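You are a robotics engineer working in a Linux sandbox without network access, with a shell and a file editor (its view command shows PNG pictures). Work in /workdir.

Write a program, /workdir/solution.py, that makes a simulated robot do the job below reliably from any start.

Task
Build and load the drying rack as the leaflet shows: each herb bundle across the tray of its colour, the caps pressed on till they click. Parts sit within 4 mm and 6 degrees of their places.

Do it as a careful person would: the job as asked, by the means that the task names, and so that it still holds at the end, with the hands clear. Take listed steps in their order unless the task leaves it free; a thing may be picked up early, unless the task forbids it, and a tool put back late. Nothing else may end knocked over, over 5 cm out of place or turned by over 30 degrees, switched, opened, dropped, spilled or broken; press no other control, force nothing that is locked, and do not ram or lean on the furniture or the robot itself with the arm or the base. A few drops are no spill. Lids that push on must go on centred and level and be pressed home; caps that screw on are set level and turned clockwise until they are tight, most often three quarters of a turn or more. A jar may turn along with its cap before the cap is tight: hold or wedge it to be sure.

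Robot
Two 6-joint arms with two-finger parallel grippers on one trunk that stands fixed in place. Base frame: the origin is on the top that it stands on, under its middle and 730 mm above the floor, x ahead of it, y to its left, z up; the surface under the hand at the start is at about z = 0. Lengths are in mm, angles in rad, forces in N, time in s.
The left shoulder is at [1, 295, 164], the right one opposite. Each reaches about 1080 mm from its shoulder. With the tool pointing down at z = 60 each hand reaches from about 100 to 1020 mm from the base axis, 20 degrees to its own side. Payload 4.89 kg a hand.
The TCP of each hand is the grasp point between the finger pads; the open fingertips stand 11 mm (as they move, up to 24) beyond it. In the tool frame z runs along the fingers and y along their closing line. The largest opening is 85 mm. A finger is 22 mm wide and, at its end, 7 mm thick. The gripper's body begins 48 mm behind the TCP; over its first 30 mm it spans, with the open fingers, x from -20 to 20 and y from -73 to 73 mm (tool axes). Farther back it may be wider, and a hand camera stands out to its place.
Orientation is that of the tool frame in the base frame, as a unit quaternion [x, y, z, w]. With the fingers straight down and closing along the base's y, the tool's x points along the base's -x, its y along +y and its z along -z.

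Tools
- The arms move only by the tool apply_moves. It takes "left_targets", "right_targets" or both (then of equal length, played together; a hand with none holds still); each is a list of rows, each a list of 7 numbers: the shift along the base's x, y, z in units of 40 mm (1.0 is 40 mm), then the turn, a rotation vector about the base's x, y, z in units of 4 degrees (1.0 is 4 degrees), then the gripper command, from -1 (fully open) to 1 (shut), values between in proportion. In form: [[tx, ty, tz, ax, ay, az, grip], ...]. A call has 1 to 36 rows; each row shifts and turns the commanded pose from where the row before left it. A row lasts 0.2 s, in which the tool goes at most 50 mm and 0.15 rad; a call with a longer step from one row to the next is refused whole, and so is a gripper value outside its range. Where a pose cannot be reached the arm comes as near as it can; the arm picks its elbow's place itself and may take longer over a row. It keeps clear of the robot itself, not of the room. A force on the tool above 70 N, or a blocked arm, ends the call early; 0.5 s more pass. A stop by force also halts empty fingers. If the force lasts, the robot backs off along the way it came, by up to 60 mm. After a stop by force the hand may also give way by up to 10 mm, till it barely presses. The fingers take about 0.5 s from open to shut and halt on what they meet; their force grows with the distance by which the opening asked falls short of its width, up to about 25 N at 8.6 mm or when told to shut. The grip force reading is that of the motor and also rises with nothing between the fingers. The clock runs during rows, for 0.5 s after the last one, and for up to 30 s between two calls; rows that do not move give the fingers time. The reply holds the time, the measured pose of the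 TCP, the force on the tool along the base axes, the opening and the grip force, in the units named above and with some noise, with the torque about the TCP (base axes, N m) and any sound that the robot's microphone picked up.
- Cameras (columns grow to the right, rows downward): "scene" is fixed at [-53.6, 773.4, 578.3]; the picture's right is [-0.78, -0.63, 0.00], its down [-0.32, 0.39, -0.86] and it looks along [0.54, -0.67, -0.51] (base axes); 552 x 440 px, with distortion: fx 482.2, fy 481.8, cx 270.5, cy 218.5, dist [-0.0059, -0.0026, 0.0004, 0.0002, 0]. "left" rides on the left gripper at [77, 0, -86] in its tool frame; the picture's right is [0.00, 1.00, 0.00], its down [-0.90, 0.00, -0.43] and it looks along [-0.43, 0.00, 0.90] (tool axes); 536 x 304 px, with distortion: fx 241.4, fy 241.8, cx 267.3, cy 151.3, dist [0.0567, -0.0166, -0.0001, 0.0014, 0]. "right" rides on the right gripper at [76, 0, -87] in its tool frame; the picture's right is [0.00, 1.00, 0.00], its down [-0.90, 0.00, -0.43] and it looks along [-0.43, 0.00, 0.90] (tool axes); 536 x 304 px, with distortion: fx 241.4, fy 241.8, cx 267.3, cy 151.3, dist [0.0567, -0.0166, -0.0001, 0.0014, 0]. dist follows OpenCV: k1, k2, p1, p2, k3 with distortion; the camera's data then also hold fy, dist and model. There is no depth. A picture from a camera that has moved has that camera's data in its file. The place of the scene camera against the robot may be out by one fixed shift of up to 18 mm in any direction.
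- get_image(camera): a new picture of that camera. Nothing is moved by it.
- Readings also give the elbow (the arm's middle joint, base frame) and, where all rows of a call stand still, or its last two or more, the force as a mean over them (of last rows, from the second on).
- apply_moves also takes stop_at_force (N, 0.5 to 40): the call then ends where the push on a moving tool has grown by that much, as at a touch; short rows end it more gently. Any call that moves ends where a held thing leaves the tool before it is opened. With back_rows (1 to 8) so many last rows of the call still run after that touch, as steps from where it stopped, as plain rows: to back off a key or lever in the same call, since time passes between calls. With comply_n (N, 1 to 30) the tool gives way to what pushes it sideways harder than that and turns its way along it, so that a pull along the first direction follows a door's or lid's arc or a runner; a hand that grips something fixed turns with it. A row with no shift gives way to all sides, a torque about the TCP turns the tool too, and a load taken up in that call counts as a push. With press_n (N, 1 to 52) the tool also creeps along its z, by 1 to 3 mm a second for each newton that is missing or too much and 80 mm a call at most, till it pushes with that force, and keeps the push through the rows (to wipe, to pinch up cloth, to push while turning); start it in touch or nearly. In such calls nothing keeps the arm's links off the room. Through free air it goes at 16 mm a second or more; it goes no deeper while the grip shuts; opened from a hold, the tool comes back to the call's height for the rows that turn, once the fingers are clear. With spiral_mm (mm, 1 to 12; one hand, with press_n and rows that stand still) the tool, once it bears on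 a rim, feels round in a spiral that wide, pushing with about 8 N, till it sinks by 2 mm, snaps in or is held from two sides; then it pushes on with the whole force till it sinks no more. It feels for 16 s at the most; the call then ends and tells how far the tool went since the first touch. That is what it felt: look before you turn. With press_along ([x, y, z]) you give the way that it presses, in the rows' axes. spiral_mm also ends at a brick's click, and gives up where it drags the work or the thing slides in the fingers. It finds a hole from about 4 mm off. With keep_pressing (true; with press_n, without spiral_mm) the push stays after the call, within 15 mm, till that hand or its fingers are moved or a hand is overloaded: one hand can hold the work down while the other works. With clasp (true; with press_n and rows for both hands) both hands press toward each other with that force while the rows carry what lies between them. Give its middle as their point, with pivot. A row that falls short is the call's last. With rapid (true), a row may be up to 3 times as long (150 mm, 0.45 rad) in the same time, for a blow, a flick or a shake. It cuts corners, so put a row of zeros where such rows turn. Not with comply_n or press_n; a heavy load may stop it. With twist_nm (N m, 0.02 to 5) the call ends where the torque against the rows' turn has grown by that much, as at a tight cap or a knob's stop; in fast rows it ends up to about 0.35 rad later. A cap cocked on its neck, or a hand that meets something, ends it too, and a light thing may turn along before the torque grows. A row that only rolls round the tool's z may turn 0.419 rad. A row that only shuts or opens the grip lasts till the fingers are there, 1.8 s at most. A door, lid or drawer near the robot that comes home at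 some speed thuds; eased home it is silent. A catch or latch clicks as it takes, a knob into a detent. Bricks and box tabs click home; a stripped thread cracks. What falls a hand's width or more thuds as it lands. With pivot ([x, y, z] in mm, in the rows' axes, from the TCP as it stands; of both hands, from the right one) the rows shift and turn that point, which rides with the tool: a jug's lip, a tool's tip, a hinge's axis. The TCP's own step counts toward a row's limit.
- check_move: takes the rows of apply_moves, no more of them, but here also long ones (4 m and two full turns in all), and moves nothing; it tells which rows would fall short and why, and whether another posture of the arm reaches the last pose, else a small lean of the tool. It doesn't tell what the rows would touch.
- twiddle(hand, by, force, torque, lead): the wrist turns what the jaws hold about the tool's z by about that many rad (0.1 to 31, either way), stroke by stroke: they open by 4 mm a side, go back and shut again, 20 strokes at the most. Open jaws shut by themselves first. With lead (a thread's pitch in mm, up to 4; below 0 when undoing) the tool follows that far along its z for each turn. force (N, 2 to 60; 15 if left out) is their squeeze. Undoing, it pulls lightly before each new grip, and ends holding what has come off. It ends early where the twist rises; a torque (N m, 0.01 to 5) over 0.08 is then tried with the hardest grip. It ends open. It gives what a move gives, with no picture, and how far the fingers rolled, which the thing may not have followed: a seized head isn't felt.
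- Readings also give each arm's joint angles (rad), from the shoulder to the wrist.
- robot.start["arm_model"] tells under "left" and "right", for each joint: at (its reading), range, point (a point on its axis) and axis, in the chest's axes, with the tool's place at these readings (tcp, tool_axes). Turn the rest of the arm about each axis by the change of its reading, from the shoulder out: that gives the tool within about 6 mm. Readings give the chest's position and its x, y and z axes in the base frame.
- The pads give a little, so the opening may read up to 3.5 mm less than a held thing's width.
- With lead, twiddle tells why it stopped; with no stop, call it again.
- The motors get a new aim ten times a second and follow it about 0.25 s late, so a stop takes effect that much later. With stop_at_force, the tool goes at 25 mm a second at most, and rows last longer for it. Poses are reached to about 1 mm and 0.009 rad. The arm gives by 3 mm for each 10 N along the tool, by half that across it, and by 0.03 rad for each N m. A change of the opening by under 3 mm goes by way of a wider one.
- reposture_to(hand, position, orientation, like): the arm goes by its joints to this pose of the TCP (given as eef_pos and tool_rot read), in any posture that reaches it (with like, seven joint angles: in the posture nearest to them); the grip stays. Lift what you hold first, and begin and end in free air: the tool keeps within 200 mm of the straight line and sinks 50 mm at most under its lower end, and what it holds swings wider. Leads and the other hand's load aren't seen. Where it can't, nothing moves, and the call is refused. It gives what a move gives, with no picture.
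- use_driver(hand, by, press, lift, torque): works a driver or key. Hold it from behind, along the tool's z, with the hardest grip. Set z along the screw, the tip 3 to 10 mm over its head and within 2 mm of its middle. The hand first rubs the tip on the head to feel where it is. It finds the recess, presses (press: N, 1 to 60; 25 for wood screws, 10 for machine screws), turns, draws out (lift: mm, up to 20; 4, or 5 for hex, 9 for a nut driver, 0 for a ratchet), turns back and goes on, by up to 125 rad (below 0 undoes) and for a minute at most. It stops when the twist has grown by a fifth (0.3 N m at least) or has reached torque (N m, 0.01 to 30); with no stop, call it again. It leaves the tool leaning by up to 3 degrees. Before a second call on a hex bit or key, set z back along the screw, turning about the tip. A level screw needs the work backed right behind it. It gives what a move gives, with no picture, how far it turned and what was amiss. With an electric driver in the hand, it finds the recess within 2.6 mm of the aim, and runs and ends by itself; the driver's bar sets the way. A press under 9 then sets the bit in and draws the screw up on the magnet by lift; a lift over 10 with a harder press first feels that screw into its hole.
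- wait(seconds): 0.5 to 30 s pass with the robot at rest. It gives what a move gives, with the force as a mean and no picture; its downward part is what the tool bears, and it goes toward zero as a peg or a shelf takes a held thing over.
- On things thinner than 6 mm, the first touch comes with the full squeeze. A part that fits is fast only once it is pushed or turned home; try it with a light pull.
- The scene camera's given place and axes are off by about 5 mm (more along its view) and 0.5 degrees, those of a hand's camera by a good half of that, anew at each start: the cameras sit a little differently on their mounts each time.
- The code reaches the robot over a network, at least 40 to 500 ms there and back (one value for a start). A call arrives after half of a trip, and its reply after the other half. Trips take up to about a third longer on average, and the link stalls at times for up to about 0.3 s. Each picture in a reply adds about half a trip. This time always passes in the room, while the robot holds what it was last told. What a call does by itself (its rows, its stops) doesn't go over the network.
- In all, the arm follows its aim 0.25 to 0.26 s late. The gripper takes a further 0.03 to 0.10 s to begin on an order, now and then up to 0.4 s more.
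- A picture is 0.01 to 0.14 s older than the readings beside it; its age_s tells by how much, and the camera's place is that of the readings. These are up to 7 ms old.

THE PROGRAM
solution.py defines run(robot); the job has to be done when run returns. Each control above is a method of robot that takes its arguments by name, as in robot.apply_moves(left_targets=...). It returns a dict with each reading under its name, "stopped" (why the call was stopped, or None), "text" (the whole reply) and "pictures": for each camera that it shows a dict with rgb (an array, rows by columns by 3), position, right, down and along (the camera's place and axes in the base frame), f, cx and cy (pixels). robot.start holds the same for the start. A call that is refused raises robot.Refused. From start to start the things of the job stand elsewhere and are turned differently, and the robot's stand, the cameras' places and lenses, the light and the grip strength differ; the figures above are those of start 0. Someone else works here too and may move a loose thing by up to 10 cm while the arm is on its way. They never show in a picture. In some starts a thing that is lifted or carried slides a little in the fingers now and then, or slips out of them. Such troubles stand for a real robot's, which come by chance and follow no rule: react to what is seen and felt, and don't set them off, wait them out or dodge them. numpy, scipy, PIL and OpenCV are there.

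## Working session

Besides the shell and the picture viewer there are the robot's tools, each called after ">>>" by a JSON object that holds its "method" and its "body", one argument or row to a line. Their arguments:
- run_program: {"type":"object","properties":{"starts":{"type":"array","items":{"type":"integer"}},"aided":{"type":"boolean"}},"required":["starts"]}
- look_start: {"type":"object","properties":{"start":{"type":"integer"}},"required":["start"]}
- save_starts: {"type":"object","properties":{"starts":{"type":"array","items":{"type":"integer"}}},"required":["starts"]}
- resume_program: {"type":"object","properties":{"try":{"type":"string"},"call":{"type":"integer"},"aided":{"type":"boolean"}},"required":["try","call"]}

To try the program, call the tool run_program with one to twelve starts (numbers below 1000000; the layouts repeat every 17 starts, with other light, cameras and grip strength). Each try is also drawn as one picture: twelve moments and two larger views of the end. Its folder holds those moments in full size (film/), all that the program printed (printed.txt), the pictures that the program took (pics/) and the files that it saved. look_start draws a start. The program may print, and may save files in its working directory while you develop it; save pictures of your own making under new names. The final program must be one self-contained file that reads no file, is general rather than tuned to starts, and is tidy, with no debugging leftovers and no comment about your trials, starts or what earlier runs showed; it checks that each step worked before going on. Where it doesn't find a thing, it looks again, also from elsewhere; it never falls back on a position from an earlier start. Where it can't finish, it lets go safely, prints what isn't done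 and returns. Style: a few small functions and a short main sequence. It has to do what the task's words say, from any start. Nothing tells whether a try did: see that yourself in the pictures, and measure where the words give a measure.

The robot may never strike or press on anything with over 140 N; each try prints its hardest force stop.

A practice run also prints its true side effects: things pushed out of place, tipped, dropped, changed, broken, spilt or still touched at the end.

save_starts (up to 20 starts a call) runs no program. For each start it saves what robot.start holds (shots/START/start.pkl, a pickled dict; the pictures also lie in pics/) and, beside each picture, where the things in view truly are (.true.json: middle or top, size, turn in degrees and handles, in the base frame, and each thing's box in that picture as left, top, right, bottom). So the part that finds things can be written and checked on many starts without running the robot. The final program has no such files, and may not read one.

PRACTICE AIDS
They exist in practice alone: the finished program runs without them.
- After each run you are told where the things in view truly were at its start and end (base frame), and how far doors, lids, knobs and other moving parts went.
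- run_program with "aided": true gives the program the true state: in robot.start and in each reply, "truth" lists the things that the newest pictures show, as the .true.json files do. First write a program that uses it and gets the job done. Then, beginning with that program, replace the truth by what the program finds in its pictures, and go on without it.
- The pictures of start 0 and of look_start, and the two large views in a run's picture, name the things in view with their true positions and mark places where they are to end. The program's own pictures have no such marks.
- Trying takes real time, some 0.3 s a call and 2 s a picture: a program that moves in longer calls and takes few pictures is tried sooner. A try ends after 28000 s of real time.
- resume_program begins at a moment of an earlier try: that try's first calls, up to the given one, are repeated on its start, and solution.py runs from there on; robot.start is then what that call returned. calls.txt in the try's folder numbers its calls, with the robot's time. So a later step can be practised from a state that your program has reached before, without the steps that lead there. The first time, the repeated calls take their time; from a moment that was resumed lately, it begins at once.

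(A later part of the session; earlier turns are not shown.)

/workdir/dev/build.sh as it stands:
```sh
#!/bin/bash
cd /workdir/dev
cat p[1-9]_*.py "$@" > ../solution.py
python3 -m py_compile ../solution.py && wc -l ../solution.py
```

```bash
cd /workdir/dev; cat p7_hand.py p8_job.py
```

```text
# ---------------------------------------------------------------- handling

HOVER = 70


@dataclass
class Plan:
    """Which arm takes a part by which hold, and the part's last poses on the way to its place."""
    arm: Arm
    hold: Hold
    way: np.ndarray
    cost: float = 0


def from_above(pose, height=45):
    return np.array([raised(pose, height), pose])


def choose(arms, thing, ways, things, holds=None):
    """The most comfortable plan for bringing a part along one of some ways among other things, or None."""
    space = cache(lambda arm, opening: Space(arm, opening, things))

    @cache
    def room_to_take(arm, hold):
        take = thing.pose @ hold.pose
        if min(space(arm, hold.opening).room(take), space(arm, 85).room(raised(take, HOVER))) < 1:
            return 0
        return space(arm, hold.opening).room_along(from_above(take, HOVER))

    def effort(plan):
        base = SHOULDER[:2] * (1, plan.arm.sign)
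        return (plan.hold.cost + sum(norm(pose[:2, 3] - base) for pose in (thing.pose, plan.way[-1])) / 40
                + np.arccos(np.clip(thing.pose[:3, 0] @ plan.way[-1, :3, 0], -1, 1)))

    def rated(plans):
        for plan in plans:
            rooms = room_to_take(plan.arm, plan.hold), space(plan.arm, plan.hold.opening).room_along(plan.way @ plan.hold.pose)
            if min(rooms) >= 1:
                plan.cost = effort(plan) + sum(100 / (2 + min(room, 15)) for room in rooms)
                yield plan

    plans = [Plan(arm, hold, way @ frame(yaw=turn)) for arm in arms for hold in holds or thing.kind.holds
             if room_to_take(arm, hold) >= 1 for way in ways for turn in thing.kind.turns]
    return cheapest(islice(rated(sorted(plans, key=effort)), 40))


def cheapest(plans):
    return min(filter(None, plans), key=lambda plan: plan.cost, default=None)


def grasp(scene, thing, plan):
    """Looks at a part from close by and closes the fingers on it."""
    arm, hold = plan.arm, plan.hold
    if not scene.find(thing, [scene.view(arm, raised(thing.pose @ hold.pose, HOVER))]):
        raise Failed(f"the {thing.kind.name} is not where it was")
    take = thing.pose @ hold.pose
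    arm.grip(hold.opening)
    arm.settle(raised(take, 32))
    if arm.touch(take, 5):
        raise Failed(f"the fingers met something at the {thing.kind.name}")
    arm.settle(take)
    arm.grip(0)
    if abs(arm.width - hold.width) > 5:
        release(arm, hold.opening)
        raise Failed(f"the fingers did not get the {thing.kind.name}")
    arm.load, arm.grasp = thing, inv(hold.pose)


def release(arm, opening):
    arm.load = None
    arm.grip(opening)


def carry(scene, thing, plan):
    """Picks a part up and takes it to the start of its way."""
    grasp(scene, thing, plan)
    plan.arm.lift(HOVER)
    scene.go(plan.arm, plan.way[0] @ plan.hold.pose)


def measure_load(scene, arm, picture):
    """Finds how a part lies in the fingers, which let it slide between them only."""
    agreement = fit(arm.load, [picture], scene.besides(arm.load), (2, .3, 1, .2, 1.5, .2), inv(arm.grasp))
    arm.grasp = inv(arm.pose) @ arm.load.pose
    return agreement


def align(scene, arm, place):
    """Holds a part at a place in the foot's frame, and measures both it and the rack in one picture."""
    arm.settle(scene.foot.pose @ place @ inv(arm.grasp))
    picture = scene.picture(arm)
    scene.measure_rack(picture)
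    measure_load(scene, arm, picture)
    arm.settle(scene.foot.pose @ place @ inv(arm.grasp))


def set_down(plan):
    """Lowers a carried part until it rests, lets go and rises."""
    arm, thing, goal = plan.arm, plan.arm.load, plan.way[-1]
    arm.settle(raised(goal, 22) @ inv(arm.grasp))
    arm.touch(raised(goal, -1) @ inv(arm.grasp), 3)
    if thing.pose[2, 3] > goal[2, 3] + 8:
        raise Failed(f"something is under the {thing.kind.name}")
    release(arm, plan.hold.opening)
    thing.pose = frame(*thing.pose[:2, 3], goal[2, 3], heading(thing.pose))
    arm.lift(HOVER)


def free_spots(scene, thing, near, avoid=()):
    """Places on the table with room for a thing, the nearest to a pose first."""
    (_, far), (right, left) = scene.table()
    x, y, yaw = RANDOM.uniform((180, right + 100, -180), (far - 100, left - 100, 180), (2000, 3)).T
    solids = Solids([*scene.besides(thing), *avoid])
    for pose in sorted(frame(x, y, 0, yaw), key=lambda pose: sum(apart(pose, near))):
        if solids.distance(apply(pose, thing.kind.hull)).min() > 25:
            yield pose


def shift(scene, thing, spots):
    """Moves a thing to the one of some spots that is easiest to reach."""
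    plan = choose(scene.arms, thing, [from_above(spot) for spot in islice(spots, 8)], scene.besides(thing))
    if not plan:
        raise Failed(f"the {thing.kind.name} cannot be moved aside")
    carry(scene, thing, plan)
    set_down(plan)


def plan_for(scene, thing, ways, holds=None):
    """A plan for a part; a loose neighbour that keeps the fingers from it is moved first."""
    plan = choose(scene.arms, thing, ways, scene.besides(thing), holds)
    if plan:
        return plan
    for other in sorted(scene.on_table(), key=lambda other: apart(thing.pose, other.pose)[0])[1:4]:
        if choose(scene.arms, thing, ways, scene.besides(thing, other), holds):
            shift(scene, other, free_spots(scene, other, other.pose))
            return plan_for(scene, thing, ways, holds)
    raise Failed(f"the {thing.kind.name} is out of reach")


def thread(scene, kind, seat):
    """Brings a part over its seat, feels for the opening there and lowers the part into it."""
    thing, depth = scene.the(kind), DEPTHS[kind]
    plan = plan_for(scene, thing, [from_above(scene.foot.pose @ seat)])
    arm, seat = plan.arm, inv(scene.foot.pose) @ plan.way[-1]
    carry(scene, thing, plan)
    for count in range(36):
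        if count % 6 == 0:
            align(scene, arm, raised(seat, depth + 6))
        radius = .5 * np.sqrt(count)
        goal = scene.foot.pose @ seat @ frame(radius * np.cos(2.4 * count), radius * np.sin(2.4 * count))
        arm.settle(raised(goal, depth + 4) @ inv(arm.grasp))
        arm.touch(raised(goal, -3) @ inv(arm.grasp), 3)
        if thing.pose[2, 3] < seat[2, 3] + depth - 6:
            return plan, seat
        arm.lift(4)
    raise Failed(f"the {kind.name} does not go in")


# ---------------------------------------------------------------- the job

def tray_way(foot, colour):
    return foot @ TRAY_SEATS[colour] @ frame(0, (-108, 0, 0), (6, 6, 0))


def with_rack(scene, foot):
    """What will stand on the table when the trays go in, apart from the loose parts."""
    return ([thing for thing in scene.besides() if not thing.kind.loose or thing.kind is SIGN] + [Thing(FOOT, foot)]
            + [Thing(kind, foot @ seat) for kind in (LADDER, RAIL, CAP) for seat in SEATS[kind]])


def loadable(scene, foot, margin):
    """Whether one arm could slide every tray into a rack that stands there."""
    things, tray = with_rack(scene, foot), scene.the(TRAYS["green"])

    def room(arm, knob, way):
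        return min(Space(arm, knob.opening, things).room_along(way @ knob.pose),
                   Space(arm, knob.opening, things, None, tray, inv(knob.pose)).room(way[0] @ knob.pose))

    return any(all(any(room(arm, knob, tray_way(foot, colour)) > margin for knob in tray.kind.holds[:2]) for colour in HERBS)
               for arm in scene.arms)


def turning_plan(scene):
    """How to drag and turn the foot so that its front is free, and which loose parts lie in the way of that."""
    foot, options = scene.foot, []
    disc = np.vstack([circle(radius, 9, 10) for radius in (70, 92, 113)])
    for x, y, _ in lattice((-150, 90), (-150, 150), 0, 15):
        moved = frame(x, y) @ foot.pose
        swept = np.vstack([*apply(np.array(line(foot.pose, moved, 15)), ring(95, 58, [9], 15)), apply(moved, disc)])
        in_way = [thing for thing in scene.besides(foot) if thing.kind.solids.distance(apply(inv(thing.pose), swept)).min() < 7]
        if all(thing.kind.loose for thing in in_way):
            options.append((100 * len(in_way) + np.hypot(x, y), moved, in_way))
    for _, moved, in_way in sorted(options, key=lambda option: option[0]):
        for turn in sorted(range(-180, 181, 30), key=abs):
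            way = np.array([foot.pose, *moved @ frame(yaw=np.linspace(0, turn, 5))])
            if loadable(scene, way[-1], 15) and (plan := choose(scene.arms, foot, [way], scene.besides(foot, *in_way))):
                return plan, in_way
    raise Failed("there is no room to turn the foot")


def place_foot(scene):
    """Step 1: the foot stays where it is, unless its front has no room for the trays."""
    foot = scene.foot
    if not loadable(scene, foot.pose, 5):
        plan, in_way = turning_plan(scene)
        for thing in in_way:
            shift(scene, thing, free_spots(scene, thing, thing.pose, [Thing(FOOT, pose) for pose in plan.way]))
        grasp(scene, foot, plan)
        stops = [foot.pose, *plan.way[1:]]
        plan.arm.move([pose @ plan.hold.pose for a, b in zip(stops, stops[1:]) for pose in line(a, b, 8, 3)])
        release(plan.arm, plan.hold.opening)
        plan.arm.lift(HOVER)
        foot.pose = plan.way[-1]
        if not scene.find(foot, [scene.view(plan.arm, plan.arm.aim)]):
            raise Failed("the foot is not where it should be")
    foot.built = True


def clear_round_rack(scene):
    """Moves parts that the finished frame would put out of reach, as far as the hands get at them now."""
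    frame_to_be = with_rack(scene, scene.foot.pose)
    for thing in scene.on_table():
        ways = [from_above(thing.pose)]
        if (apart(thing.pose, scene.foot.pose)[0] < 220 and not choose(scene.arms, thing, ways, frame_to_be)
                and choose(scene.arms, thing, ways, scene.besides(thing))):
            shift(scene, thing, free_spots(scene, thing, scene.foot.pose @ frame(0, -200)))


def mount(scene, kind, seat):
    """Steps 2, 3, 4 and 9: a part goes into or onto its seat."""
    plan, seat = thread(scene, kind, seat)
    arm, thing = plan.arm, plan.arm.load
    for force in (6, 10):
        if kind is not CAP or not clicked(arm):
            arm.touch(raised(arm.aim, -8), force)
    if thing.pose[2, 3] > seat[2, 3] + 4:
        raise Failed(f"the {kind.name} is stuck above its seat")
    release(arm, plan.hold.opening)
    thing.pose, thing.built = scene.foot.pose @ seat, True
    arm.lift(HOVER)
    if kind is CAP and not clicked(arm):
        press_cap(scene, arm, thing)
    arm.sounds.clear()


def clicked(arm):
    return arm.sounds[-1:] in (["snap"], ["click"])


def press_cap(scene, arm, cap):
    """Presses on a cap with the shut fingertips until it clicks."""
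    top = frame(*cap.pose[:2, 3], cap.pose[2, 3] + 18 + FINGERTIP, heading(arm.aim) + 180) @ DOWN
    arm.grip(0)
    arm.settle(raised(top, 15))
    for force in (8, 14, 22):
        if not clicked(arm):
            arm.touch(raised(top, -8), force)
    arm.lift(HOVER)


def workable(scene, tray, bundle, pose, colour, limit):
    """Whether a tray that lay there could take its bundle and then be slid in by its knob, at no more than some cost."""
    moved = Thing(tray.kind, pose)
    plan = choose(scene.arms, moved, [tray_way(scene.foot.pose, colour)], scene.besides(tray, bundle), tray.kind.holds[:2])
    return plan and plan.cost < limit and choose(scene.arms, bundle, [from_above(pose @ BUNDLE_SEAT)], [moved, *with_rack(scene, scene.foot.pose)])


def bundle_offset(tray, bundle):
    offset = inv(tray.pose @ BUNDLE_SEAT) @ bundle.pose
    return norm(offset[:2, 3]), abs((heading(offset) + 90) % 180 - 90)


def fill_tray(scene, colour):
    """The bundle goes across the middle of its tray, which is first moved if it lies awkwardly."""
    tray, bundle = scene.the(TRAYS[colour]), scene.the(BUNDLES[colour])
    if not workable(scene, tray, bundle, tray.pose, colour, 70):
        spots = free_spots(scene, tray, scene.foot.pose @ frame(0, -160))
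        shift(scene, tray, (spot for spot in spots if workable(scene, tray, bundle, spot, colour, 70)))
    plan = plan_for(scene, bundle, [from_above(tray.pose @ BUNDLE_SEAT, 70)])
    seat = inv(tray.pose) @ plan.way[-1]
    carry(scene, bundle, plan)
    if not scene.find(tray, [scene.picture(plan.arm)]):
        raise Failed(f"the {tray.kind.name} is not where it was")
    plan.way = from_above(tray.pose @ seat)
    set_down(plan)
    pictures = [scene.view(plan.arm, plan.arm.aim)]
    if not (scene.find(tray, pictures) and scene.find(bundle, pictures)):
        raise Failed(f"the {bundle.kind.name} is not seen in its tray")
    log("bundle offset", bundle_offset(tray, bundle))


def slide_in(scene, colour):
    """The filled tray goes by its knob onto its ledges."""
    tray, bundle = scene.the(TRAYS[colour]), scene.the(BUNDLES[colour])
    scene.things.remove(bundle)
    plan = plan_for(scene, tray, [tray_way(scene.foot.pose, colour)], tray.kind.holds[:2])
    arm, (outside, inside, seat) = plan.arm, inv(scene.foot.pose) @ plan.way
    carry(scene, tray, plan)
    align(scene, arm, outside)
    align(scene, arm, outside @ frame(y=12))
    if arm.touch(scene.foot.pose @ inside @ frame(y=-.5) @ inv(arm.grasp), 2.5) and apart(tray.pose, scene.foot.pose @ inside)[0] > 3:
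        arm.move(line(arm.aim, scene.foot.pose @ outside @ inv(arm.grasp), 10))
        raise Failed(f"the {tray.kind.name} caught on the rack")
    arm.touch(raised(arm.aim, -7), 3)
    release(arm, plan.hold.opening)
    arm.move(line(arm.aim, frame(*scene.foot.pose[:3, 1] * -45) @ arm.aim, 15))
    scene.things.append(bundle)
    tray.pose, tray.built, bundle.pose, bundle.built = scene.foot.pose @ seat, True, scene.foot.pose @ seat @ BUNDLE_SEAT, True


def recover(scene):
    """Gets the hands free and clear, and looks at everything again."""
    for arm in scene.arms:
        if arm.pose[2, 3] < 300:
            arm.lift(40)
    scene.survey_again()


def persist(scene, step, *arguments):
    for remaining in (2, 1, 0):
        try:
            return step(scene, *arguments)
        except Failed as trouble:
            if not remaining or any(arm.load for arm in scene.arms):
                raise
            print(f"Trying again: {trouble}")
            recover(scene)


def run(robot):
    scene = Scene(robot)
    try:
        scene.survey()
        persist(scene, place_foot)
        for kind in (LADDER, RAIL, CAP):
            persist(scene, clear_round_rack)
            for seat in SEATS[kind]:
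                persist(scene, mount, kind, seat)
        for colour in HERBS:
            persist(scene, fill_tray, colour)
            persist(scene, slide_in, colour)
        persist(scene, mount, SIGN, *SEATS[SIGN])
        for arm in scene.arms:
            scene.park(arm)
        print("The rack is built and loaded.")
    except Failed as trouble:
        print(f"Not finished: {trouble}")
```

```bash
cd /workdir/dev; cat hook.py hook2.py offplan.py; ls /workdir /workdir/runs /tmp/det* /workdir/shots | head -100
```

```text
# ======== development hook
import pickle, time, traceback
np.set_printoptions(precision=1, suppress=True, linewidth=200)
LOG = open('log.txt', 'w')
STATE = {'truth': None, 'calls': 0, 'n': 0, 'clock': 0}
def log(*a):
    print(f"[{STATE['calls']} {STATE['clock']:.0f}s]", *a, file=LOG, flush=True)
def vals(pose):
    return np.r_[pose[:3, 3], Rotation.from_matrix(pose[:3, :3]).as_euler('ZYX', degrees=True)].round(1)
class Spy:
    def __init__(s, robot): s.robot, s.start, s.Refused = robot, robot.start, robot.Refused
    def __getattr__(s, name):
        def call(**kw):
            r = getattr(s.robot, name)(**kw); STATE['calls'] += 1; STATE['clock'] = r.get('clock', STATE['clock'])
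            if r.get('truth'): STATE['truth'] = r['truth']
            STATE['reply'] = r
            extra = [l for l in r['text'].split('\n') if not l.startswith(('left_', 'right_', 'clock', 'chest', 'left joints', 'right joints'))]
            if name == 'apply_moves' and (extra or r['stopped']): (lambda t: t and log('   reply:', t[:300]))(' | '.join(l for l in extra if 'by as much as was asked' not in l))
            if name == 'check_move' and 'fall short' in r['text']: log('   check:', r['text'][:200])
            return r
        return call
def truth_of(thing):
    names = {'foot': 'rack foot', 'cap': 'dowel cap', 'sign': 'drying sign'}
    n = names.get(thing.kind.name, thing.kind.name.replace(' tray', ' drying tray'))
    mid = apply(thing.pose, [thing.kind.extent.mean(1) * (1, 'tray' not in n, 1)])[0]
    c = [u for u in STATE['truth'] or [] if u['name'] == n]
    if not c: return ''
    u = min(c, key=lambda u: norm(mid - u['centre']))
    per = 360 if 'tray' in n else 180
    return f"err {mid - u['centre']} yaw {(heading(thing.pose) - u['yaw'] + per / 2) % per - per / 2:.1f} truetilt {u['tilt']}"
def overlay(p, things, f=2, others=()):
    im = cv2.resize(p.rgb[..., ::-1], None, fx=f, fy=f, interpolation=cv2.INTER_CUBIC); S = Solids([*things, *others])
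    for t in things:
        if t.kind is CORNER: continue
        m, s = edge_points(t, p, S)
        for a, b in zip(p.project(apply(t.pose, m - s * .2)), p.project(apply(t.pose, m + s * .2))):
            if abs(a).max() < 1000 and abs(b).max() < 1000:
                cv2.line(im, tuple((((a + .5) * f - .5) * 16).astype(int)), tuple((((b + .5) * f - .5) * 16).astype(int)), (255, 255, 0), 1, cv2.LINE_AA, 4)
    return im
def dump(name, scene, p, things=None):
    STATE['n'] += 1; name = f"d{STATE['n']:03d}_{name}"
    cv2.imwrite(name + '.jpg', overlay(p, things or scene.besides(), others=scene.besides()), [1, 88])
    pickle.dump(dict(rgb=p.rgb, given=p.given, focus=p.focus, centre=p.centre, dist=p.dist, robot=p.robot > 0, tool=p.tool, mount=p.arm.mount, side=p.arm.side,
        things=[(t.kind.name, t.pose, t.built) for t in scene.things], truth=STATE['truth']), open(name + '.pkl', 'wb'))
    return name
def save_state(scene, name):
    import base64, zlib
    d = dict(things=[(t.kind.name, t.pose, t.built) for t in scene.things], mounts=[a.mount for a in scene.arms], openings=[a.opening for a in scene.arms], aims=[a.aim for a in scene.arms],
             loads=[(scene.things.index(a.load), a.grasp) if a.load else None for a in scene.arms], calls=STATE['calls'])
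    open(f"state_{name}.txt", 'w').write(repr(base64.b64encode(zlib.compress(pickle.dumps(d)))))
    log('STATE', name)
def load_state(scene, text):
    import base64, zlib
    d = pickle.loads(zlib.decompress(base64.b64decode(text)))
    kinds = {k.name: k for k in [CAMERA_POLE, CORNER, LEAFLET, FOOT, RAIL, HOLDER, CAP, LADDER, SIGN, *TRAYS.values(), *BUNDLES.values()]}
    scene.things = [Thing(kinds[n], p, b) for n, p, b in d['things']]
    scene.corner = scene.things[1]; scene.foot = next(t for t in scene.things if t.kind is FOOT)
    for a, m, o, aim, l in zip(scene.arms, d['mounts'], d['openings'], d['aims'], d['loads']):
        a.mount, a.opening, a.aim = m, o, aim
        if l: a.load, a.grasp = scene.things[l[0]], l[1]
    STATE['calls'] = d['calls']
SC = {}
def wrap(owner, name, after=None, before=None):
    get = (lambda: globals()[name]) if owner is None else (lambda: getattr(owner, name))
    inner = get()
    def outer(*a, **k):
        pre = before(*a, **k) if before else None
        r = inner(*a, **k)
        if after: after(r, pre, *a, **k)
        return r
    if owner is None: globals()[name] = outer
    else: setattr(owner, name, outer)
def _find(r, pre, scene, thing, pictures, region=None):
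    if len(pictures) == 1 or not r or STATE['calls'] > 60:
        sc = ''
        if thing.pose is not None and len(thing.kind.marks): sc = np.round(Evidence(pictures, scene.besides(thing)).score(thing.kind, thing.pose[None]), 2).ravel().tolist()
        if len(pictures) == 1 or region or not r:
            log('  find', thing.kind.name, 'OK' if r else 'NO', sc, round(STATE.get('agree', 0), 2), '' if thing.pose is None else f'{vals(thing.pose)[:4]} {truth_of(thing)}', dump('find', scene, pictures[0]) if len(pictures) == 1 else '')
wrap(Scene, 'find', _find)
wrap(None, 'fit', lambda r, *a, **k: STATE.update(agree=r))
wrap(Scene, 'measure_rack', lambda r, pre, scene, p: log('  rack', round(r, 2), vals(inv(pre) @ scene.foot.pose)[[0, 1, 3]], truth_of(scene.foot)), lambda scene, p: scene.foot.pose)
wrap(None, 'measure_load', lambda r, pre, scene, arm, p: log('  load', round(r, 2), vals(inv(pre) @ arm.load.pose), truth_of(arm.load), 'w', arm.width, dump('load', scene, p)), lambda scene, arm, p: arm.load.pose)
wrap(None, 'grasp', lambda r, pre, scene, t, plan: log('  grasp', t.kind.name, plan.arm.side, vals(plan.hold.pose)[:5], 'w', plan.arm.width))
def _touch(r, pre, arm, pose, force):
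    if arm.load: log('  touch', force, r, vals(inv(SC['s'].foot.pose) @ arm.load.pose), arm.force, arm.width)
wrap(Arm, 'touch', _touch)
wrap(Scene, '__init__', lambda r, pre, scene, robot: SC.update(s=scene))
def _survey(r, pre, scene):
    log('survey', [vals(a.mount) for a in scene.arms], vals(scene.foot.pose), truth_of(scene.foot))
wrap(Scene, 'survey', _survey)
def _step(scene, step, *a):
    name = '_'.join([step.__name__] + [x if isinstance(x, str) else x.name.replace(' ', '') for x in a if not isinstance(x, np.ndarray)])
    save_state(scene, f"{STATE['calls']}_{name}")
wrap(None, 'persist', None, _step)
_print = print
def print(*a, **k):
    if 'file' not in k: log('PRINT', *a)
    _print(*a, **k)
_run = run
def run(robot):
    t0 = time.time()
    try: _run(Spy(robot))
    except Exception: log(traceback.format_exc()); _print('CRASH')
    log('real time', time.time() - t0)
import sys,os; os.chdir('/tmp'); sys.path.insert(0,'/workdir/dev')
exec(open('/workdir/solution.py').read().split('# ======== development hook')[0])
import pickle,time
from lay import truth
np.set_printoptions(precision=0,suppress=True)
kinds={k.name:k for k in [CAMERA_POLE,CORNER,LEAFLET,FOOT,RAIL,HOLDER,CAP,LADDER,SIGN,*TRAYS.values(),*BUNDLES.values()]}
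def make(k):
    class R: start=pickle.load(open(f'/workdir/shots/{k}/start.pkl','rb'))
    sc=Scene(R); th=[Thing(kinds[n],p) for n,p in pickle.load(open(f'/tmp/det{k}.pkl','rb'))]
    caps=[t for t in th if t.kind is CAP]; th=[t for t in th if t.kind is not CAP]
    caps=[c for c in caps if not any(t.covers(c.pose[None,:3,3],3)[0] for t in th)][:4]
    sc.things=th+caps; sc.corner=sc.the(CORNER); sc.foot=sc.the(FOOT)
    if abs((heading(sc.foot.pose)-truth(k)[0]['yaw']+180)%360-180)>90: sc.foot.pose=sc.foot.pose@frame(yaw=180)
    for a in sc.arms: a.pose=a.aim=home(a.sign); a.width=85
    return sc
OUT=[]
def route(sc,arm,goal):
    o=sc.other(arm)
    if apart(o.pose,home(o.sign))[0]>15: route1(sc,o,home(o.sign))
    route1(sc,arm,goal)
def route1(sc,arm,goal):
    t0=time.time(); r=next(Space(arm,arm.opening,sc.besides(arm.load),sc.other(arm),arm.load,arm.grasp).routes(arm.aim,goal),None)
    if r is None:
        OUT.append('NOROUTE'); sp=Space(arm,arm.opening,sc.besides(arm.load),sc.other(arm),arm.load,arm.grasp)
        v=lambda p:np.r_[p[:3,3],Rotation.from_matrix((p@DOWN)[:3,:3]).as_euler('ZYX',degrees=True)]
        if os.environ.get('V'):
            for p in (arm.aim,goal): print('  ',arm.side,arm.load and arm.load.kind.name,v(p),np.array([sp.room(raised(p,h)) for h in (0,40,80,120,200,300)]),round(posture(arm.sign,p,0)[0],2))
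    elif len(r)>75 or time.time()-t0>3: OUT.append(f'(route {len(r)} {time.time()-t0:.0f}s)')
    arm.pose=arm.aim=goal
def carry(sc,t,plan):
    a=plan.arm; a.opening=85; route(sc,a,raised(t.pose@plan.hold.pose,HOVER)); a.opening=0; a.load,a.grasp=t,inv(plan.hold.pose)
    route(sc,a,plan.way[0]@plan.hold.pose); t.pose=plan.way[-1]; a.load=None; a.opening=plan.hold.opening
    a.pose=a.aim=raised(t.pose@plan.hold.pose,HOVER) if len(plan.way)==2 else plan.way[-1]@frame(y=-45)@plan.hold.pose
    OUT.append(t.kind.name[:3]+a.side[0].upper()+f'{plan.cost:.0f}')
def set_down(plan): OUT[-1]+='*'
for k in map(int,sys.argv[1:]):
    sc=make(k); OUT.clear(); t0=time.time()
    try:
        foot=sc.foot
        if not loadable(sc,foot.pose,5):
            plan,in_way=turning_plan(sc); OUT.append(f'TURN{(plan.way[-1]-foot.pose)[:2,3]}>{heading(plan.way[-1]):.0f}{plan.arm.side[0]}{plan.cost:.0f}')
            for t in in_way: shift(sc,t,free_spots(sc,t,t.pose,[Thing(FOOT,p) for p in plan.way]))
            foot.pose=plan.way[-1]
        foot.built=True
        def mnt(kind,seat):
            t=sc.the(kind); carry(sc,t,plan_for(sc,t,[from_above(foot.pose@seat)])); t.built=True
        for kind in (LADDER,RAIL,CAP):
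            clear_round_rack(sc)
            for seat in SEATS[kind]: mnt(kind,seat)
        for c in HERBS:
            tray,b=sc.the(TRAYS[c]),sc.the(BUNDLES[c])
            if not workable(sc,tray,b,tray.pose,c,70):
                spots=free_spots(sc,tray,foot.pose@frame(0,-160)); shift(sc,tray,(s for s in spots if workable(sc,tray,b,s,c,70)))
            carry(sc,b,plan_for(sc,b,[from_above(tray.pose@BUNDLE_SEAT,70)])); sc.things.remove(b)
            carry(sc,tray,plan_for(sc,tray,[tray_way(foot.pose,c)],tray.kind.holds[:2])); tray.built=True
        mnt(SIGN,SEATS[SIGN][0])
    except Failed as e: OUT.append(f'FAILED {e}')
    print(k,f'{time.time()-t0:.0f}s',' '.join(OUT),flush=True)
/tmp/det0.pkl
/tmp/det1.pkl
/tmp/det10.pkl
/tmp/det11.pkl
/tmp/det12.pkl
/tmp/det13.pkl
/tmp/det14.pkl
/tmp/det15.pkl
/tmp/det16.pkl
/tmp/det2.pkl
/tmp/det3.pkl
/tmp/det4.pkl
/tmp/det5.pkl
/tmp/det6.pkl
/tmp/det7.pkl
/tmp/det8.pkl
/tmp/det9.pkl

/workdir:
__pycache__
dev
pics
runs
shots
solution.py
start0

/workdir/runs:
002_start1
003_start0
004_start0
005_start0
006_start0
007_start0
007_start1
007_start2
007_start3
007_start4
007_start5
007_start6
007_start7
007_start8
008_start10
008_start11
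008_start12
008_start13
008_start14
008_start15
008_start16
008_start9
009_start4
010_start4
011_start4
012_start4

/workdir/shots:
0
1
10
11
12
13
14
15
16
2
3
4
5
6
7
8
9
```

View /workdir/start0/pics/000_scene.png

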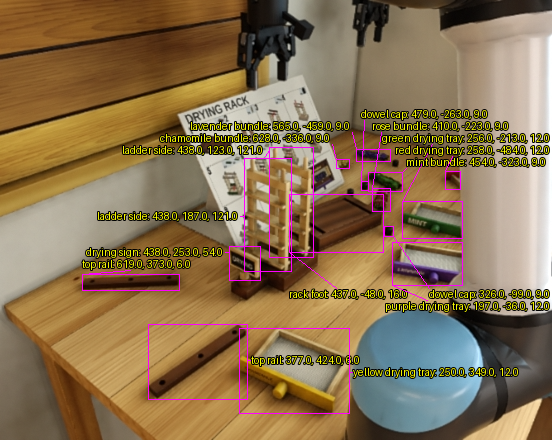

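```bash
cd /workdir/dev; ./build.sh hook.py hook2.py
```

```text
1307 ../solution.py
```

>>> {"method": "run_program", "body": {
  "starts": [4],
  "aided": true
}}

```text
start 4: the program ran to its end; ended at 692 s after 398 calls; force stops 0; side effects: dryer tray mint is still touched; picture: runs/013_start4/film.png
truly, at the start (base frame, mm): rack foot middle [397.0, 29.0, 16.0], turned -87.0 degrees; ladder side middle [438.0, 237.0, 121.0], turned -90.0 degrees; top rail middle [489.0, 348.0, 6.0], turned 4.0 degrees; ladder side middle [438.0, 173.0, 121.0], turned -90.0 degrees; top rail middle [473.0, 454.0, 6.0], turned -134.0 degrees; green drying tray middle [148.0, -208.0, 12.0], turned 41.0 degrees; mint bundle middle [537.0, -257.0, 9.0], turned -176.0 degrees; yellow drying tray middle [275.0, 438.0, 12.0], turned 134.0 degrees; chamomile bundle middle [479.0, -160.0, 9.0], turned -100.0 degrees; red drying tray middle [215.0, -426.0, 12.0], turned 132.0 degrees; rose bundle middle [224.0, -65.0, 9.0], turned -12.0 degrees; purple drying tray middle [169.0, 157.0, 12.0], turned -43.0 degrees; lavender bundle middle [323.0, -181.0, 9.0], turned 80.0 degrees; drying sign middle [438.0, 303.0, 54.0], turned 0.0 degrees; dowel cap middle [613.0, -284.0, 9.0], turned -6.0 degrees; dowel cap middle [518.0, -351.0, 9.0], turned 50.0 degrees
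truly, at the end (base frame, mm): rack foot middle [401.0, 29.0, 16.0], turned -87.0 degrees; ladder side middle [406.0, -42.0, 121.0], turned -87.0 degrees; top rail middle [435.0, 30.0, 219.0], turned 93.0 degrees; ladder side middle [398.0, 100.0, 121.0], turned -87.0 degrees; top rail middle [367.0, 28.0, 219.0], turned -87.0 degrees; green drying tray middle [285.0, 25.0, 64.0], turned -87.0 degrees; mint bundle middle [296.0, 22.0, 64.0], turned 92.0 degrees; yellow drying tray middle [275.0, 438.0, 12.0], turned 134.0 degrees; chamomile bundle middle [479.0, -160.0, 9.0], turned -100.0 degrees; red drying tray middle [215.0, -426.0, 12.0], turned 132.0 degrees; rose bundle middle [224.0, -65.0, 9.0], turned -12.0 degrees; purple drying tray middle [169.0, 157.0, 12.0], turned -43.0 degrees; lavender bundle middle [323.0, -181.0, 9.0], turned 80.0 degrees; drying sign middle [438.0, 303.0, 54.0], turned 0.0 degrees; dowel cap middle [432.0, 102.0, 234.0], turned -22.0 degrees; dowel cap middle [364.0, 98.0, 234.0], turned 41.0 degrees
Trying again: the fingers did not get the green tray
Trying again: the fingers met something at the green tray
Not finished: the green tray caught on the rack
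```

```bash
cd /workdir/runs/013_start4; cut -c1-260 log.txt
```

```text
[57 108s] survey [array([ 1.2,  2.7, -2.3, -0. ,  0. ,  0. ]), array([-0.3,  1.9,  0.3,  0. , -0.1, -0.1])] [397.3  28.7   0.  -86.5   0.    0. ] err [ 0.3 -0.3  0. ] yaw 0.5 truetilt 0
[57 108s] STATE 57_place_foot
[57 108s] STATE 57_clear_round_rack
[57 108s] STATE 57_mount_ladderside
[63 127s]   find ladder side OK  0.54 [437.7 173.    6.   90.1] err [-0.3 -0.  -0.5] yaw 0.1 truetilt 0 d001_find
[68 135s]   grasp ladder side left [  0.    0.  206.5 -90.    0. ] w 9.6
[74 141s]   rack 0.86 [-0.4 -0.9  0. ] err [-0.6  0.1  0. ] yaw 0.5 truetilt 0
[74 141s]   load 0.65 [ 0.4  0.8 -0.2 -0.  -0.1 -0.2] err [-1.3 -0.2 -0.3] yaw 0.4 truetilt 0 w 9.6 d002_load
[80 150s]   touch 3 True [-70.1   0.7   5.6 179.9   0.1  -0.1] [-1.6 -0.1  0.3] 9.6
[81 151s]   touch 6 True [-70.2   0.7   5.6 179.9   0.1  -0.1] [-0.9  0.8  1.1] 9.6
[82 152s]   touch 10 True [-70.4   0.4   5.6 179.9   0.   -0.1] [-0.7  0.2  1.1] 9.6
[84 155s] STATE 84_mount_ladderside
[88 163s]   find ladder side OK  0.59 [438.4 236.7   6.   89.9] err [ 0.4 -0.3 -0.5] yaw -0.1 truetilt 0 d003_find
[98 176s]   grasp ladder side left [  0.    0.  206.5  90.    0. ] w 10.1
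[103 185s]   rack 0.65 [ 0.7  0.6 -0.1] err [ 0.  -0.6  0. ] yaw 0.4 truetilt 0
[103 185s]   load 0.62 [ 0.  -0.6 -0.6 -0.1  0.  -0.1] err [ 0.8 -0.  -0.1] yaw 0.5 truetilt 0 w 9.5 d004_load
[106 190s]   touch 3 True [  71.5    0.3    5.6 -179.9   -0.1    0.1] [ 0.8 -0.4  0.2] 9.5
[107 192s]   touch 6 True [ 71.1  -0.1   5.5 179.9  -0.2   0.2] [-0.9  0.3  1.3] 9.5
[108 193s]   touch 10 True [ 71.4   0.4   5.5 179.9  -0.2   0.1] [-0.1 -0.2  1.7] 9.5
[110 196s] STATE 110_clear_round_rack
[110 196s] STATE 110_mount_toprail
[114 204s]   find top rail OK [0.91, 1.0] 0.54 [ 489.9  348.5    0.  -175.8] err [ 0.9  0.5 -0. ] yaw 0.2 truetilt 0 d005_find
[122 215s]   grasp top rail left [ -6.1   0.   28.   -0.  -15. ] w 20.2
[129 225s]   rack 0.51 [-0.2  0.3 -0.4] err [ 0.3 -0.4  0. ] yaw 0.0 truetilt 0
[129 225s]   load 0.49 [ 0.1 -0.1 -0.3 -0.1  0.2 -0. ] err [-0.4  0.2 -0.9] yaw 0.4 truetilt 0 w 20.2 d006_load
[133 231s]   touch 3 True [ -0.   34.5 212.5   0.4   0.3   0. ] [-0.4  0.3  0. ] 20.2
[134 232s]   touch 6 True [ -0.4  34.2 212.5   0.4   0.3  -0.1] [-0.2  0.5  1.3] 20.2
[135 234s]   touch 10 True [ -0.   34.5 212.5   0.4   0.3  -0.1] [-0.2  0.7  0.7] 20.2
[137 236s] STATE 137_mount_toprail
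[142 249s]   find top rail OK [0.72, 1.0] 0.6 [ 472.8  453.6    0.  -133.7] err [-0.2 -0.4  0. ] yaw 0.3 truetilt 0 d007_find
[147 256s]   grasp top rail left [  0.   0.  26. 180.   0.] w 19.8
[152 265s]   rack 0.56 [-0.1  0.1 -0.2] err [ 0.3 -0.3  0. ] yaw -0.1 truetilt 0
[152 265s]   load 0.5 [-0.2  0.2 -0.3  0.  -0.1  0. ] err [-0.2  0.  -0. ] yaw 0.1 truetilt 0 w 19.8 d008_load
[155 270s]   touch 3 True [ -0.  -33.6 212.7   0.2   0.   -0.1] [ 0.6 -0.5  0.7] 19.8
[156 271s]   touch 6 True [  0.1 -33.7 212.7   0.2   0.   -0.1] [0.6 0.1 0.4] 19.8
[157 272s]   touch 10 True [  0.1 -33.8 212.7   0.2   0.   -0.1] [-0.8  1.   0.4] 19.8
[159 275s] STATE 159_clear_round_rack
[159 275s] STATE 159_mount_cap
[164 288s]   find cap OK [0.87, 0.75] 0.39 [ 613.7 -283.2    0.    80.5] err [0.7 0.8 0. ] yaw 86.5 truetilt 0 d009_find
[171 299s]   grasp cap right [   0.     0.    27.5 -150.     0. ] w 17.3
[176 307s]   rack 0.46 [0.3 1.2 0.4] err [ 1.6 -0.6  0. ] yaw 0.3 truetilt 0
[176 307s]   load 0.35 [ 0.6  0.3  0.1 -0.   0.  -0. ] err [ 0.2  0.7 -0.4] yaw 85.1 truetilt 0 w 17.3 d010_load
[179 311s]   touch 3 True [-71.   34.4 226.1 149.8   0.2  -0. ] [ 0.3 -0.4  1.6] 17.3
[180 312s]    reply: heard: snap
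[180 312s]   touch 6 True [-71.   34.2 225.  149.8   0.1   0.1] [-0.8 -0.2 -1.2] 17.3
[182 315s] STATE 182_mount_cap
[186 324s]   find cap OK [0.79, 0.62] 0.34 [ 565.2 -459.     0.  -123.8] err [ 0.2 -0.   0. ] yaw 73.2 truetilt 0 d011_find
[194 335s]   grasp cap right [ -4.2  -2.4  29.3  30.  -12. ] w 17.7
[201 346s]   rack 0.6 [-0.2 -0.4 -0. ] err [ 1.2 -0.4  0. ] yaw 0.3 truetilt 0
[201 346s]   load 0.27 [-0.2 -0.1 -0.   0.  -0.1  0. ] err [-0.1 -0.  -0.7] yaw 74.3 truetilt 1 w 17.7 d012_load
[204 350s]   touch 3 True [ 71.   33.4 225.7 -30.    0.2  -0.1] [0.8 0.1 1.5] 17.7
[205 351s]    reply: heard: snap
[205 351s]   touch 6 True [ 71.   33.5 224.5 -30.    0.2  -0.1] [ 0.4  0.6 -0.7] 17.7
[207 354s] STATE 207_mount_cap
[212 366s]   find cap OK [0.82, 0.71] 0.37 [ 519.  -351.2    0.   101.6] err [ 1.  -0.2 -0. ] yaw 51.6 truetilt 0 d013_find
[217 373s]   grasp cap right [ 0.   0.  27.5 -0.   0. ] w 17.6
[222 382s]   rack 0.59 [0.1 1.  0.2] err [ 2.2 -0.4  0. ] yaw 0.5 truetilt 0
[222 382s]   load 0.14 [-0.2 -0.   0.   0.   0.2 -0. ] err [-0.4 -0.5 -0.7] yaw 52.3 truetilt 0 w 17.6 d014_load
[225 387s]   touch 3 True [-70.8 -34.1 225.8 179.9  -0.2  -0. ] [-0.9  0.5  0.9] 17.6
[226 388s]    reply: heard: snap
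[226 388s]   touch 6 True [-70.6 -34.2 225.  179.9  -0.1   0.1] [-0.6  0.5 -0.7] 17.6
[228 391s] STATE 228_mount_cap
[233 403s]   find cap OK [0.65, 0.79] 0.4 [ 428.6 -114.1    0.   -43.1] err [ 0.6 -0.1 -0. ] yaw 58.9 truetilt 0 d015_find
[240 413s]   grasp cap right [  4.2  -2.4  29.3 -30.   12. ] w 17.8
[245 419s]   rack 0.61 [-0.5 -0.8 -0. ] err [1.4 0.  0. ] yaw 0.4 truetilt 0
[245 419s]   load 0.31 [-0.6  0.5  0.4 -0.   0.   0. ] err [-0.3  0.2 -0.5] yaw 58.5 truetilt 0 w 17.8 d016_load
[249 424s]   touch 3 True [ 69.8 -33.9 226.2  30.1   0.3   0.1] [-0.4  0.2  0.5] 17.8
[250 426s]    reply: heard: snap
[250 426s]   touch 6 True [ 69.1 -34.3 225.2  30.1   0.4   0.1] [-0.8  0.1 -0.3] 17.8
[252 428s] STATE 252_fill_tray_green
[256 437s]   find green tray OK [0.73, 1.0] 0.58 [ 148.7 -207.9    0.    41.4] err [ 0.7  0.1 -0. ] yaw 0.4 truetilt 0 d017_find
[263 447s] PRINT Trying again: the fingers did not get the green tray
[292 490s]   find green tray NO [-0.03, 1.0] 0.58 [ 148.7 -207.9    0.    41.4] err [ 40.7 -46.9  -0. ] yaw -1.6 truetilt 0 
[292 490s]   find green tray OK [0.69, 0.96] 0.63 [ 108.8 -162.     0.    43.4] err [ 0.8 -1.   0. ] yaw 0.4 truetilt 0 
[297 507s]   find green tray OK [0.76, 1.0] 0.67 [ 109.  -161.5    0.    43.1] err [ 1.  -0.5  0. ] yaw 0.1 truetilt 0 d018_find
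[303 516s] PRINT Trying again: the fingers met something at the green tray
[336 577s]   find green tray OK [0.79, 0.86] 0.48 [ 109.2 -161.     0.    43. ] err [ 1.2 -0.  -0. ] yaw -0.0 truetilt 0 d019_find
[341 584s]   grasp green tray right [ 61.   -0.1  30.5 -90.   15. ] w 6.0
[350 605s]   touch 3 True [ 182.  -226.1   -0.  -121.2    0.1   -0. ] [-0.8 -0.3 -0.6] 6.0
[356 617s]   find mint bundle OK [0.98, 1.0] 0.48 [ 535.1 -258.1    0.     3.3] err [-1.9 -1.1 -0.5] yaw -0.7 truetilt 0 d020_find
[364 628s]   grasp mint bundle right [ -6.1   0.   28.5 180.   15. ] w 31.8
[368 635s]   find green tray OK [0.58, 0.79] 0.69 [ 184.8 -168.2    0.   152.3] err [ 0.8 -0.2 -0. ] yaw 0.3 truetilt 0 d021_find
[370 639s]   touch 3 True [ 193.6 -231.     3.9 -121.     0.1    0.1] [-0.5 -0.8  0.2] 31.8
[376 645s]   find green tray OK [0.47, 0.94] 0.59 [ 180.9 -165.9    0.   152.1] err [-3.1  2.1 -0. ] yaw 0.1 truetilt 0 d022_find
[376 645s]   find mint bundle OK [0.97, 0.92] 0.59 [ 176.5 -175.6    2.   150.9] err [-0.5  1.4 -2.5] yaw -2.1 truetilt 0 d023_find
[376 645s] bundle offset (np.float64(0.7413306192933219), np.float64(1.2464986990862315))
[376 645s] STATE 376_slide_in_green
[380 659s]   find green tray OK [0.6, 0.86] 0.59 [ 188.2 -160.8    0.   152.3] err [4.2 7.2 0. ] yaw 0.3 truetilt 0 d024_find
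[387 669s]   grasp green tray right [ -0.  -57.3  27.7 -90.   18. ] w 15.8
[392 679s]   rack 0.75 [-0.  -1.3 -0.4] err [ 0.1 -0.   0. ] yaw 0.0 truetilt 0
[392 679s]   load 0.32 [-0.  -0.1  0.7 -0.   0.1  0.9] err [-9.5  0.3  2.1] yaw 0.8 truetilt 0 w 15.8 d025_load
[395 682s]   rack 0.73 [ 0.   2.  -0.4] err [ 2.1  0.  -0. ] yaw -0.4 truetilt 0
[395 682s]   load 0.28 [-0.  -0.4 -0.1 -0.   0.1  0. ] err [-9.3  0.   1.7] yaw 0.3 truetilt 2 w 15.8 d026_load
[397 689s]   touch 2.5 True [ -0.3 -25.2  52.9   0.2   0.1  -0. ] [ 0.4 -0.2 -1. ] 15.8
[398 692s] PRINT Not finished: the green tray caught on the rack
[398 692s] real time 1440.2857398986816
```

View /workdir/runs/013_start4/film.png

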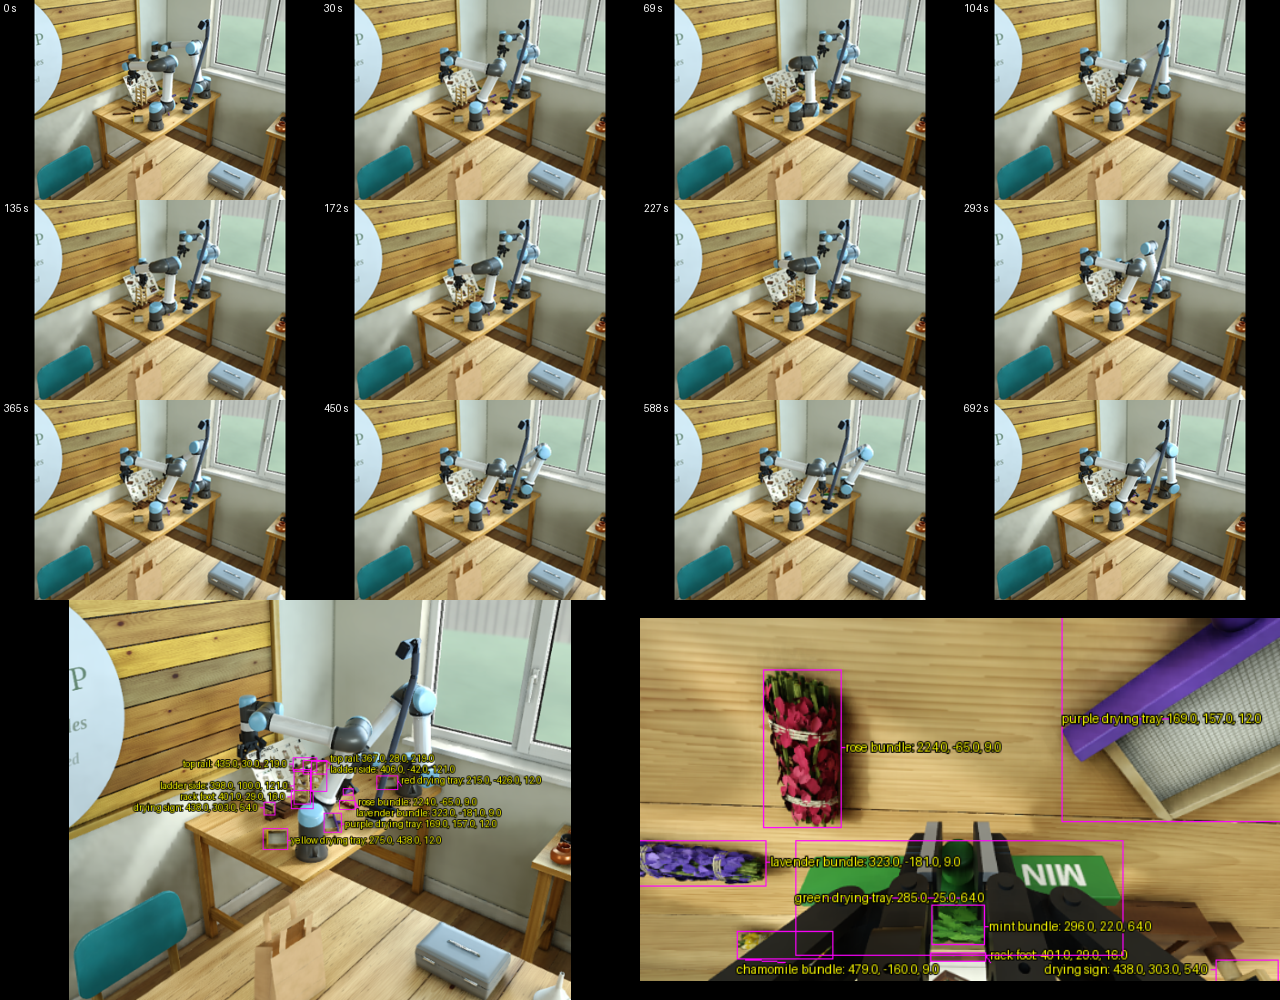

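```bash
cd /workdir/runs/013_start4; python3 -c "
import cv2,numpy as np,glob
ims=[cv2.imread(glob.glob(f'd0{n}_*.jpg')[0]) for n in (18,21,22,24,25,26)]
ims=[cv2.resize(i,None,fx=.85,fy=.85,interpolation=cv2.INTER_AREA) for i in ims]
cv2.imwrite('/tmp/a.png',np.vstack([np.hstack(ims[i:i+2]) for i in (0,2,4)]))"; ls -la --time-style=full-iso /workdir/runs/007_start*/printed.txt /workdir/runs/013_start4/{printed.txt,film.png,log.txt,calls.txt}; sed -n 296,304p calls.txt | cut -c1-250
```

```text
-rw-r--r-- 1 agent agent    2151 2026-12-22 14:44:55.370902656 +0000 /workdir/runs/007_start0/printed.txt
-rw-r--r-- 1 agent agent    2163 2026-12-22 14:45:14.644351791 +0000 /workdir/runs/007_start1/printed.txt
-rw-r--r-- 1 agent agent    2151 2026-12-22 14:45:14.847483499 +0000 /workdir/runs/007_start2/printed.txt
-rw-r--r-- 1 agent agent    2148 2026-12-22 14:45:13.118903305 +0000 /workdir/runs/007_start3/printed.txt
-rw-r--r-- 1 agent agent    2148 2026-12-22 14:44:52.670902558 +0000 /workdir/runs/007_start4/printed.txt
-rw-r--r-- 1 agent agent    2151 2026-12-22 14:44:54.569997658 +0000 /workdir/runs/007_start5/printed.txt
-rw-r--r-- 1 agent agent    2154 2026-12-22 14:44:49.994902460 +0000 /workdir/runs/007_start6/printed.txt
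-rw-r--r-- 1 agent agent    2148 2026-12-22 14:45:13.275593553 +0000 /workdir/runs/007_start7/printed.txt
-rw-r--r-- 1 agent agent    2142 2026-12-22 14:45:32.554904015 +0000 /workdir/runs/007_start8/printed.txt
-rw-r--r-- 1 agent agent    9208 1970-01-01 00:00:00.000000000 +0000 /workdir/runs/013_start4/calls.txt
-rw-r--r-- 1 agent agent 1519800 1970-01-01 00:00:00.000000000 +0000 /workdir/runs/013_start4/film.png
-rw-r--r-- 1 agent agent    8077 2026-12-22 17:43:38.415294575 +0000 /workdir/runs/013_start4/log.txt
-rw-r--r-- 1 agent agent     159 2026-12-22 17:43:38.415294575 +0000 /workdir/runs/013_start4/printed.txt
296 506.9 s apply_moves
297 507.0 s get_image
298 508.5 s apply_moves
299 510.1 s apply_moves
300 511.2 s apply_moves
301 512.2 s apply_moves
302 513.3 s apply_moves
303 516.0 s apply_moves
304 517.5 s apply_moves
```

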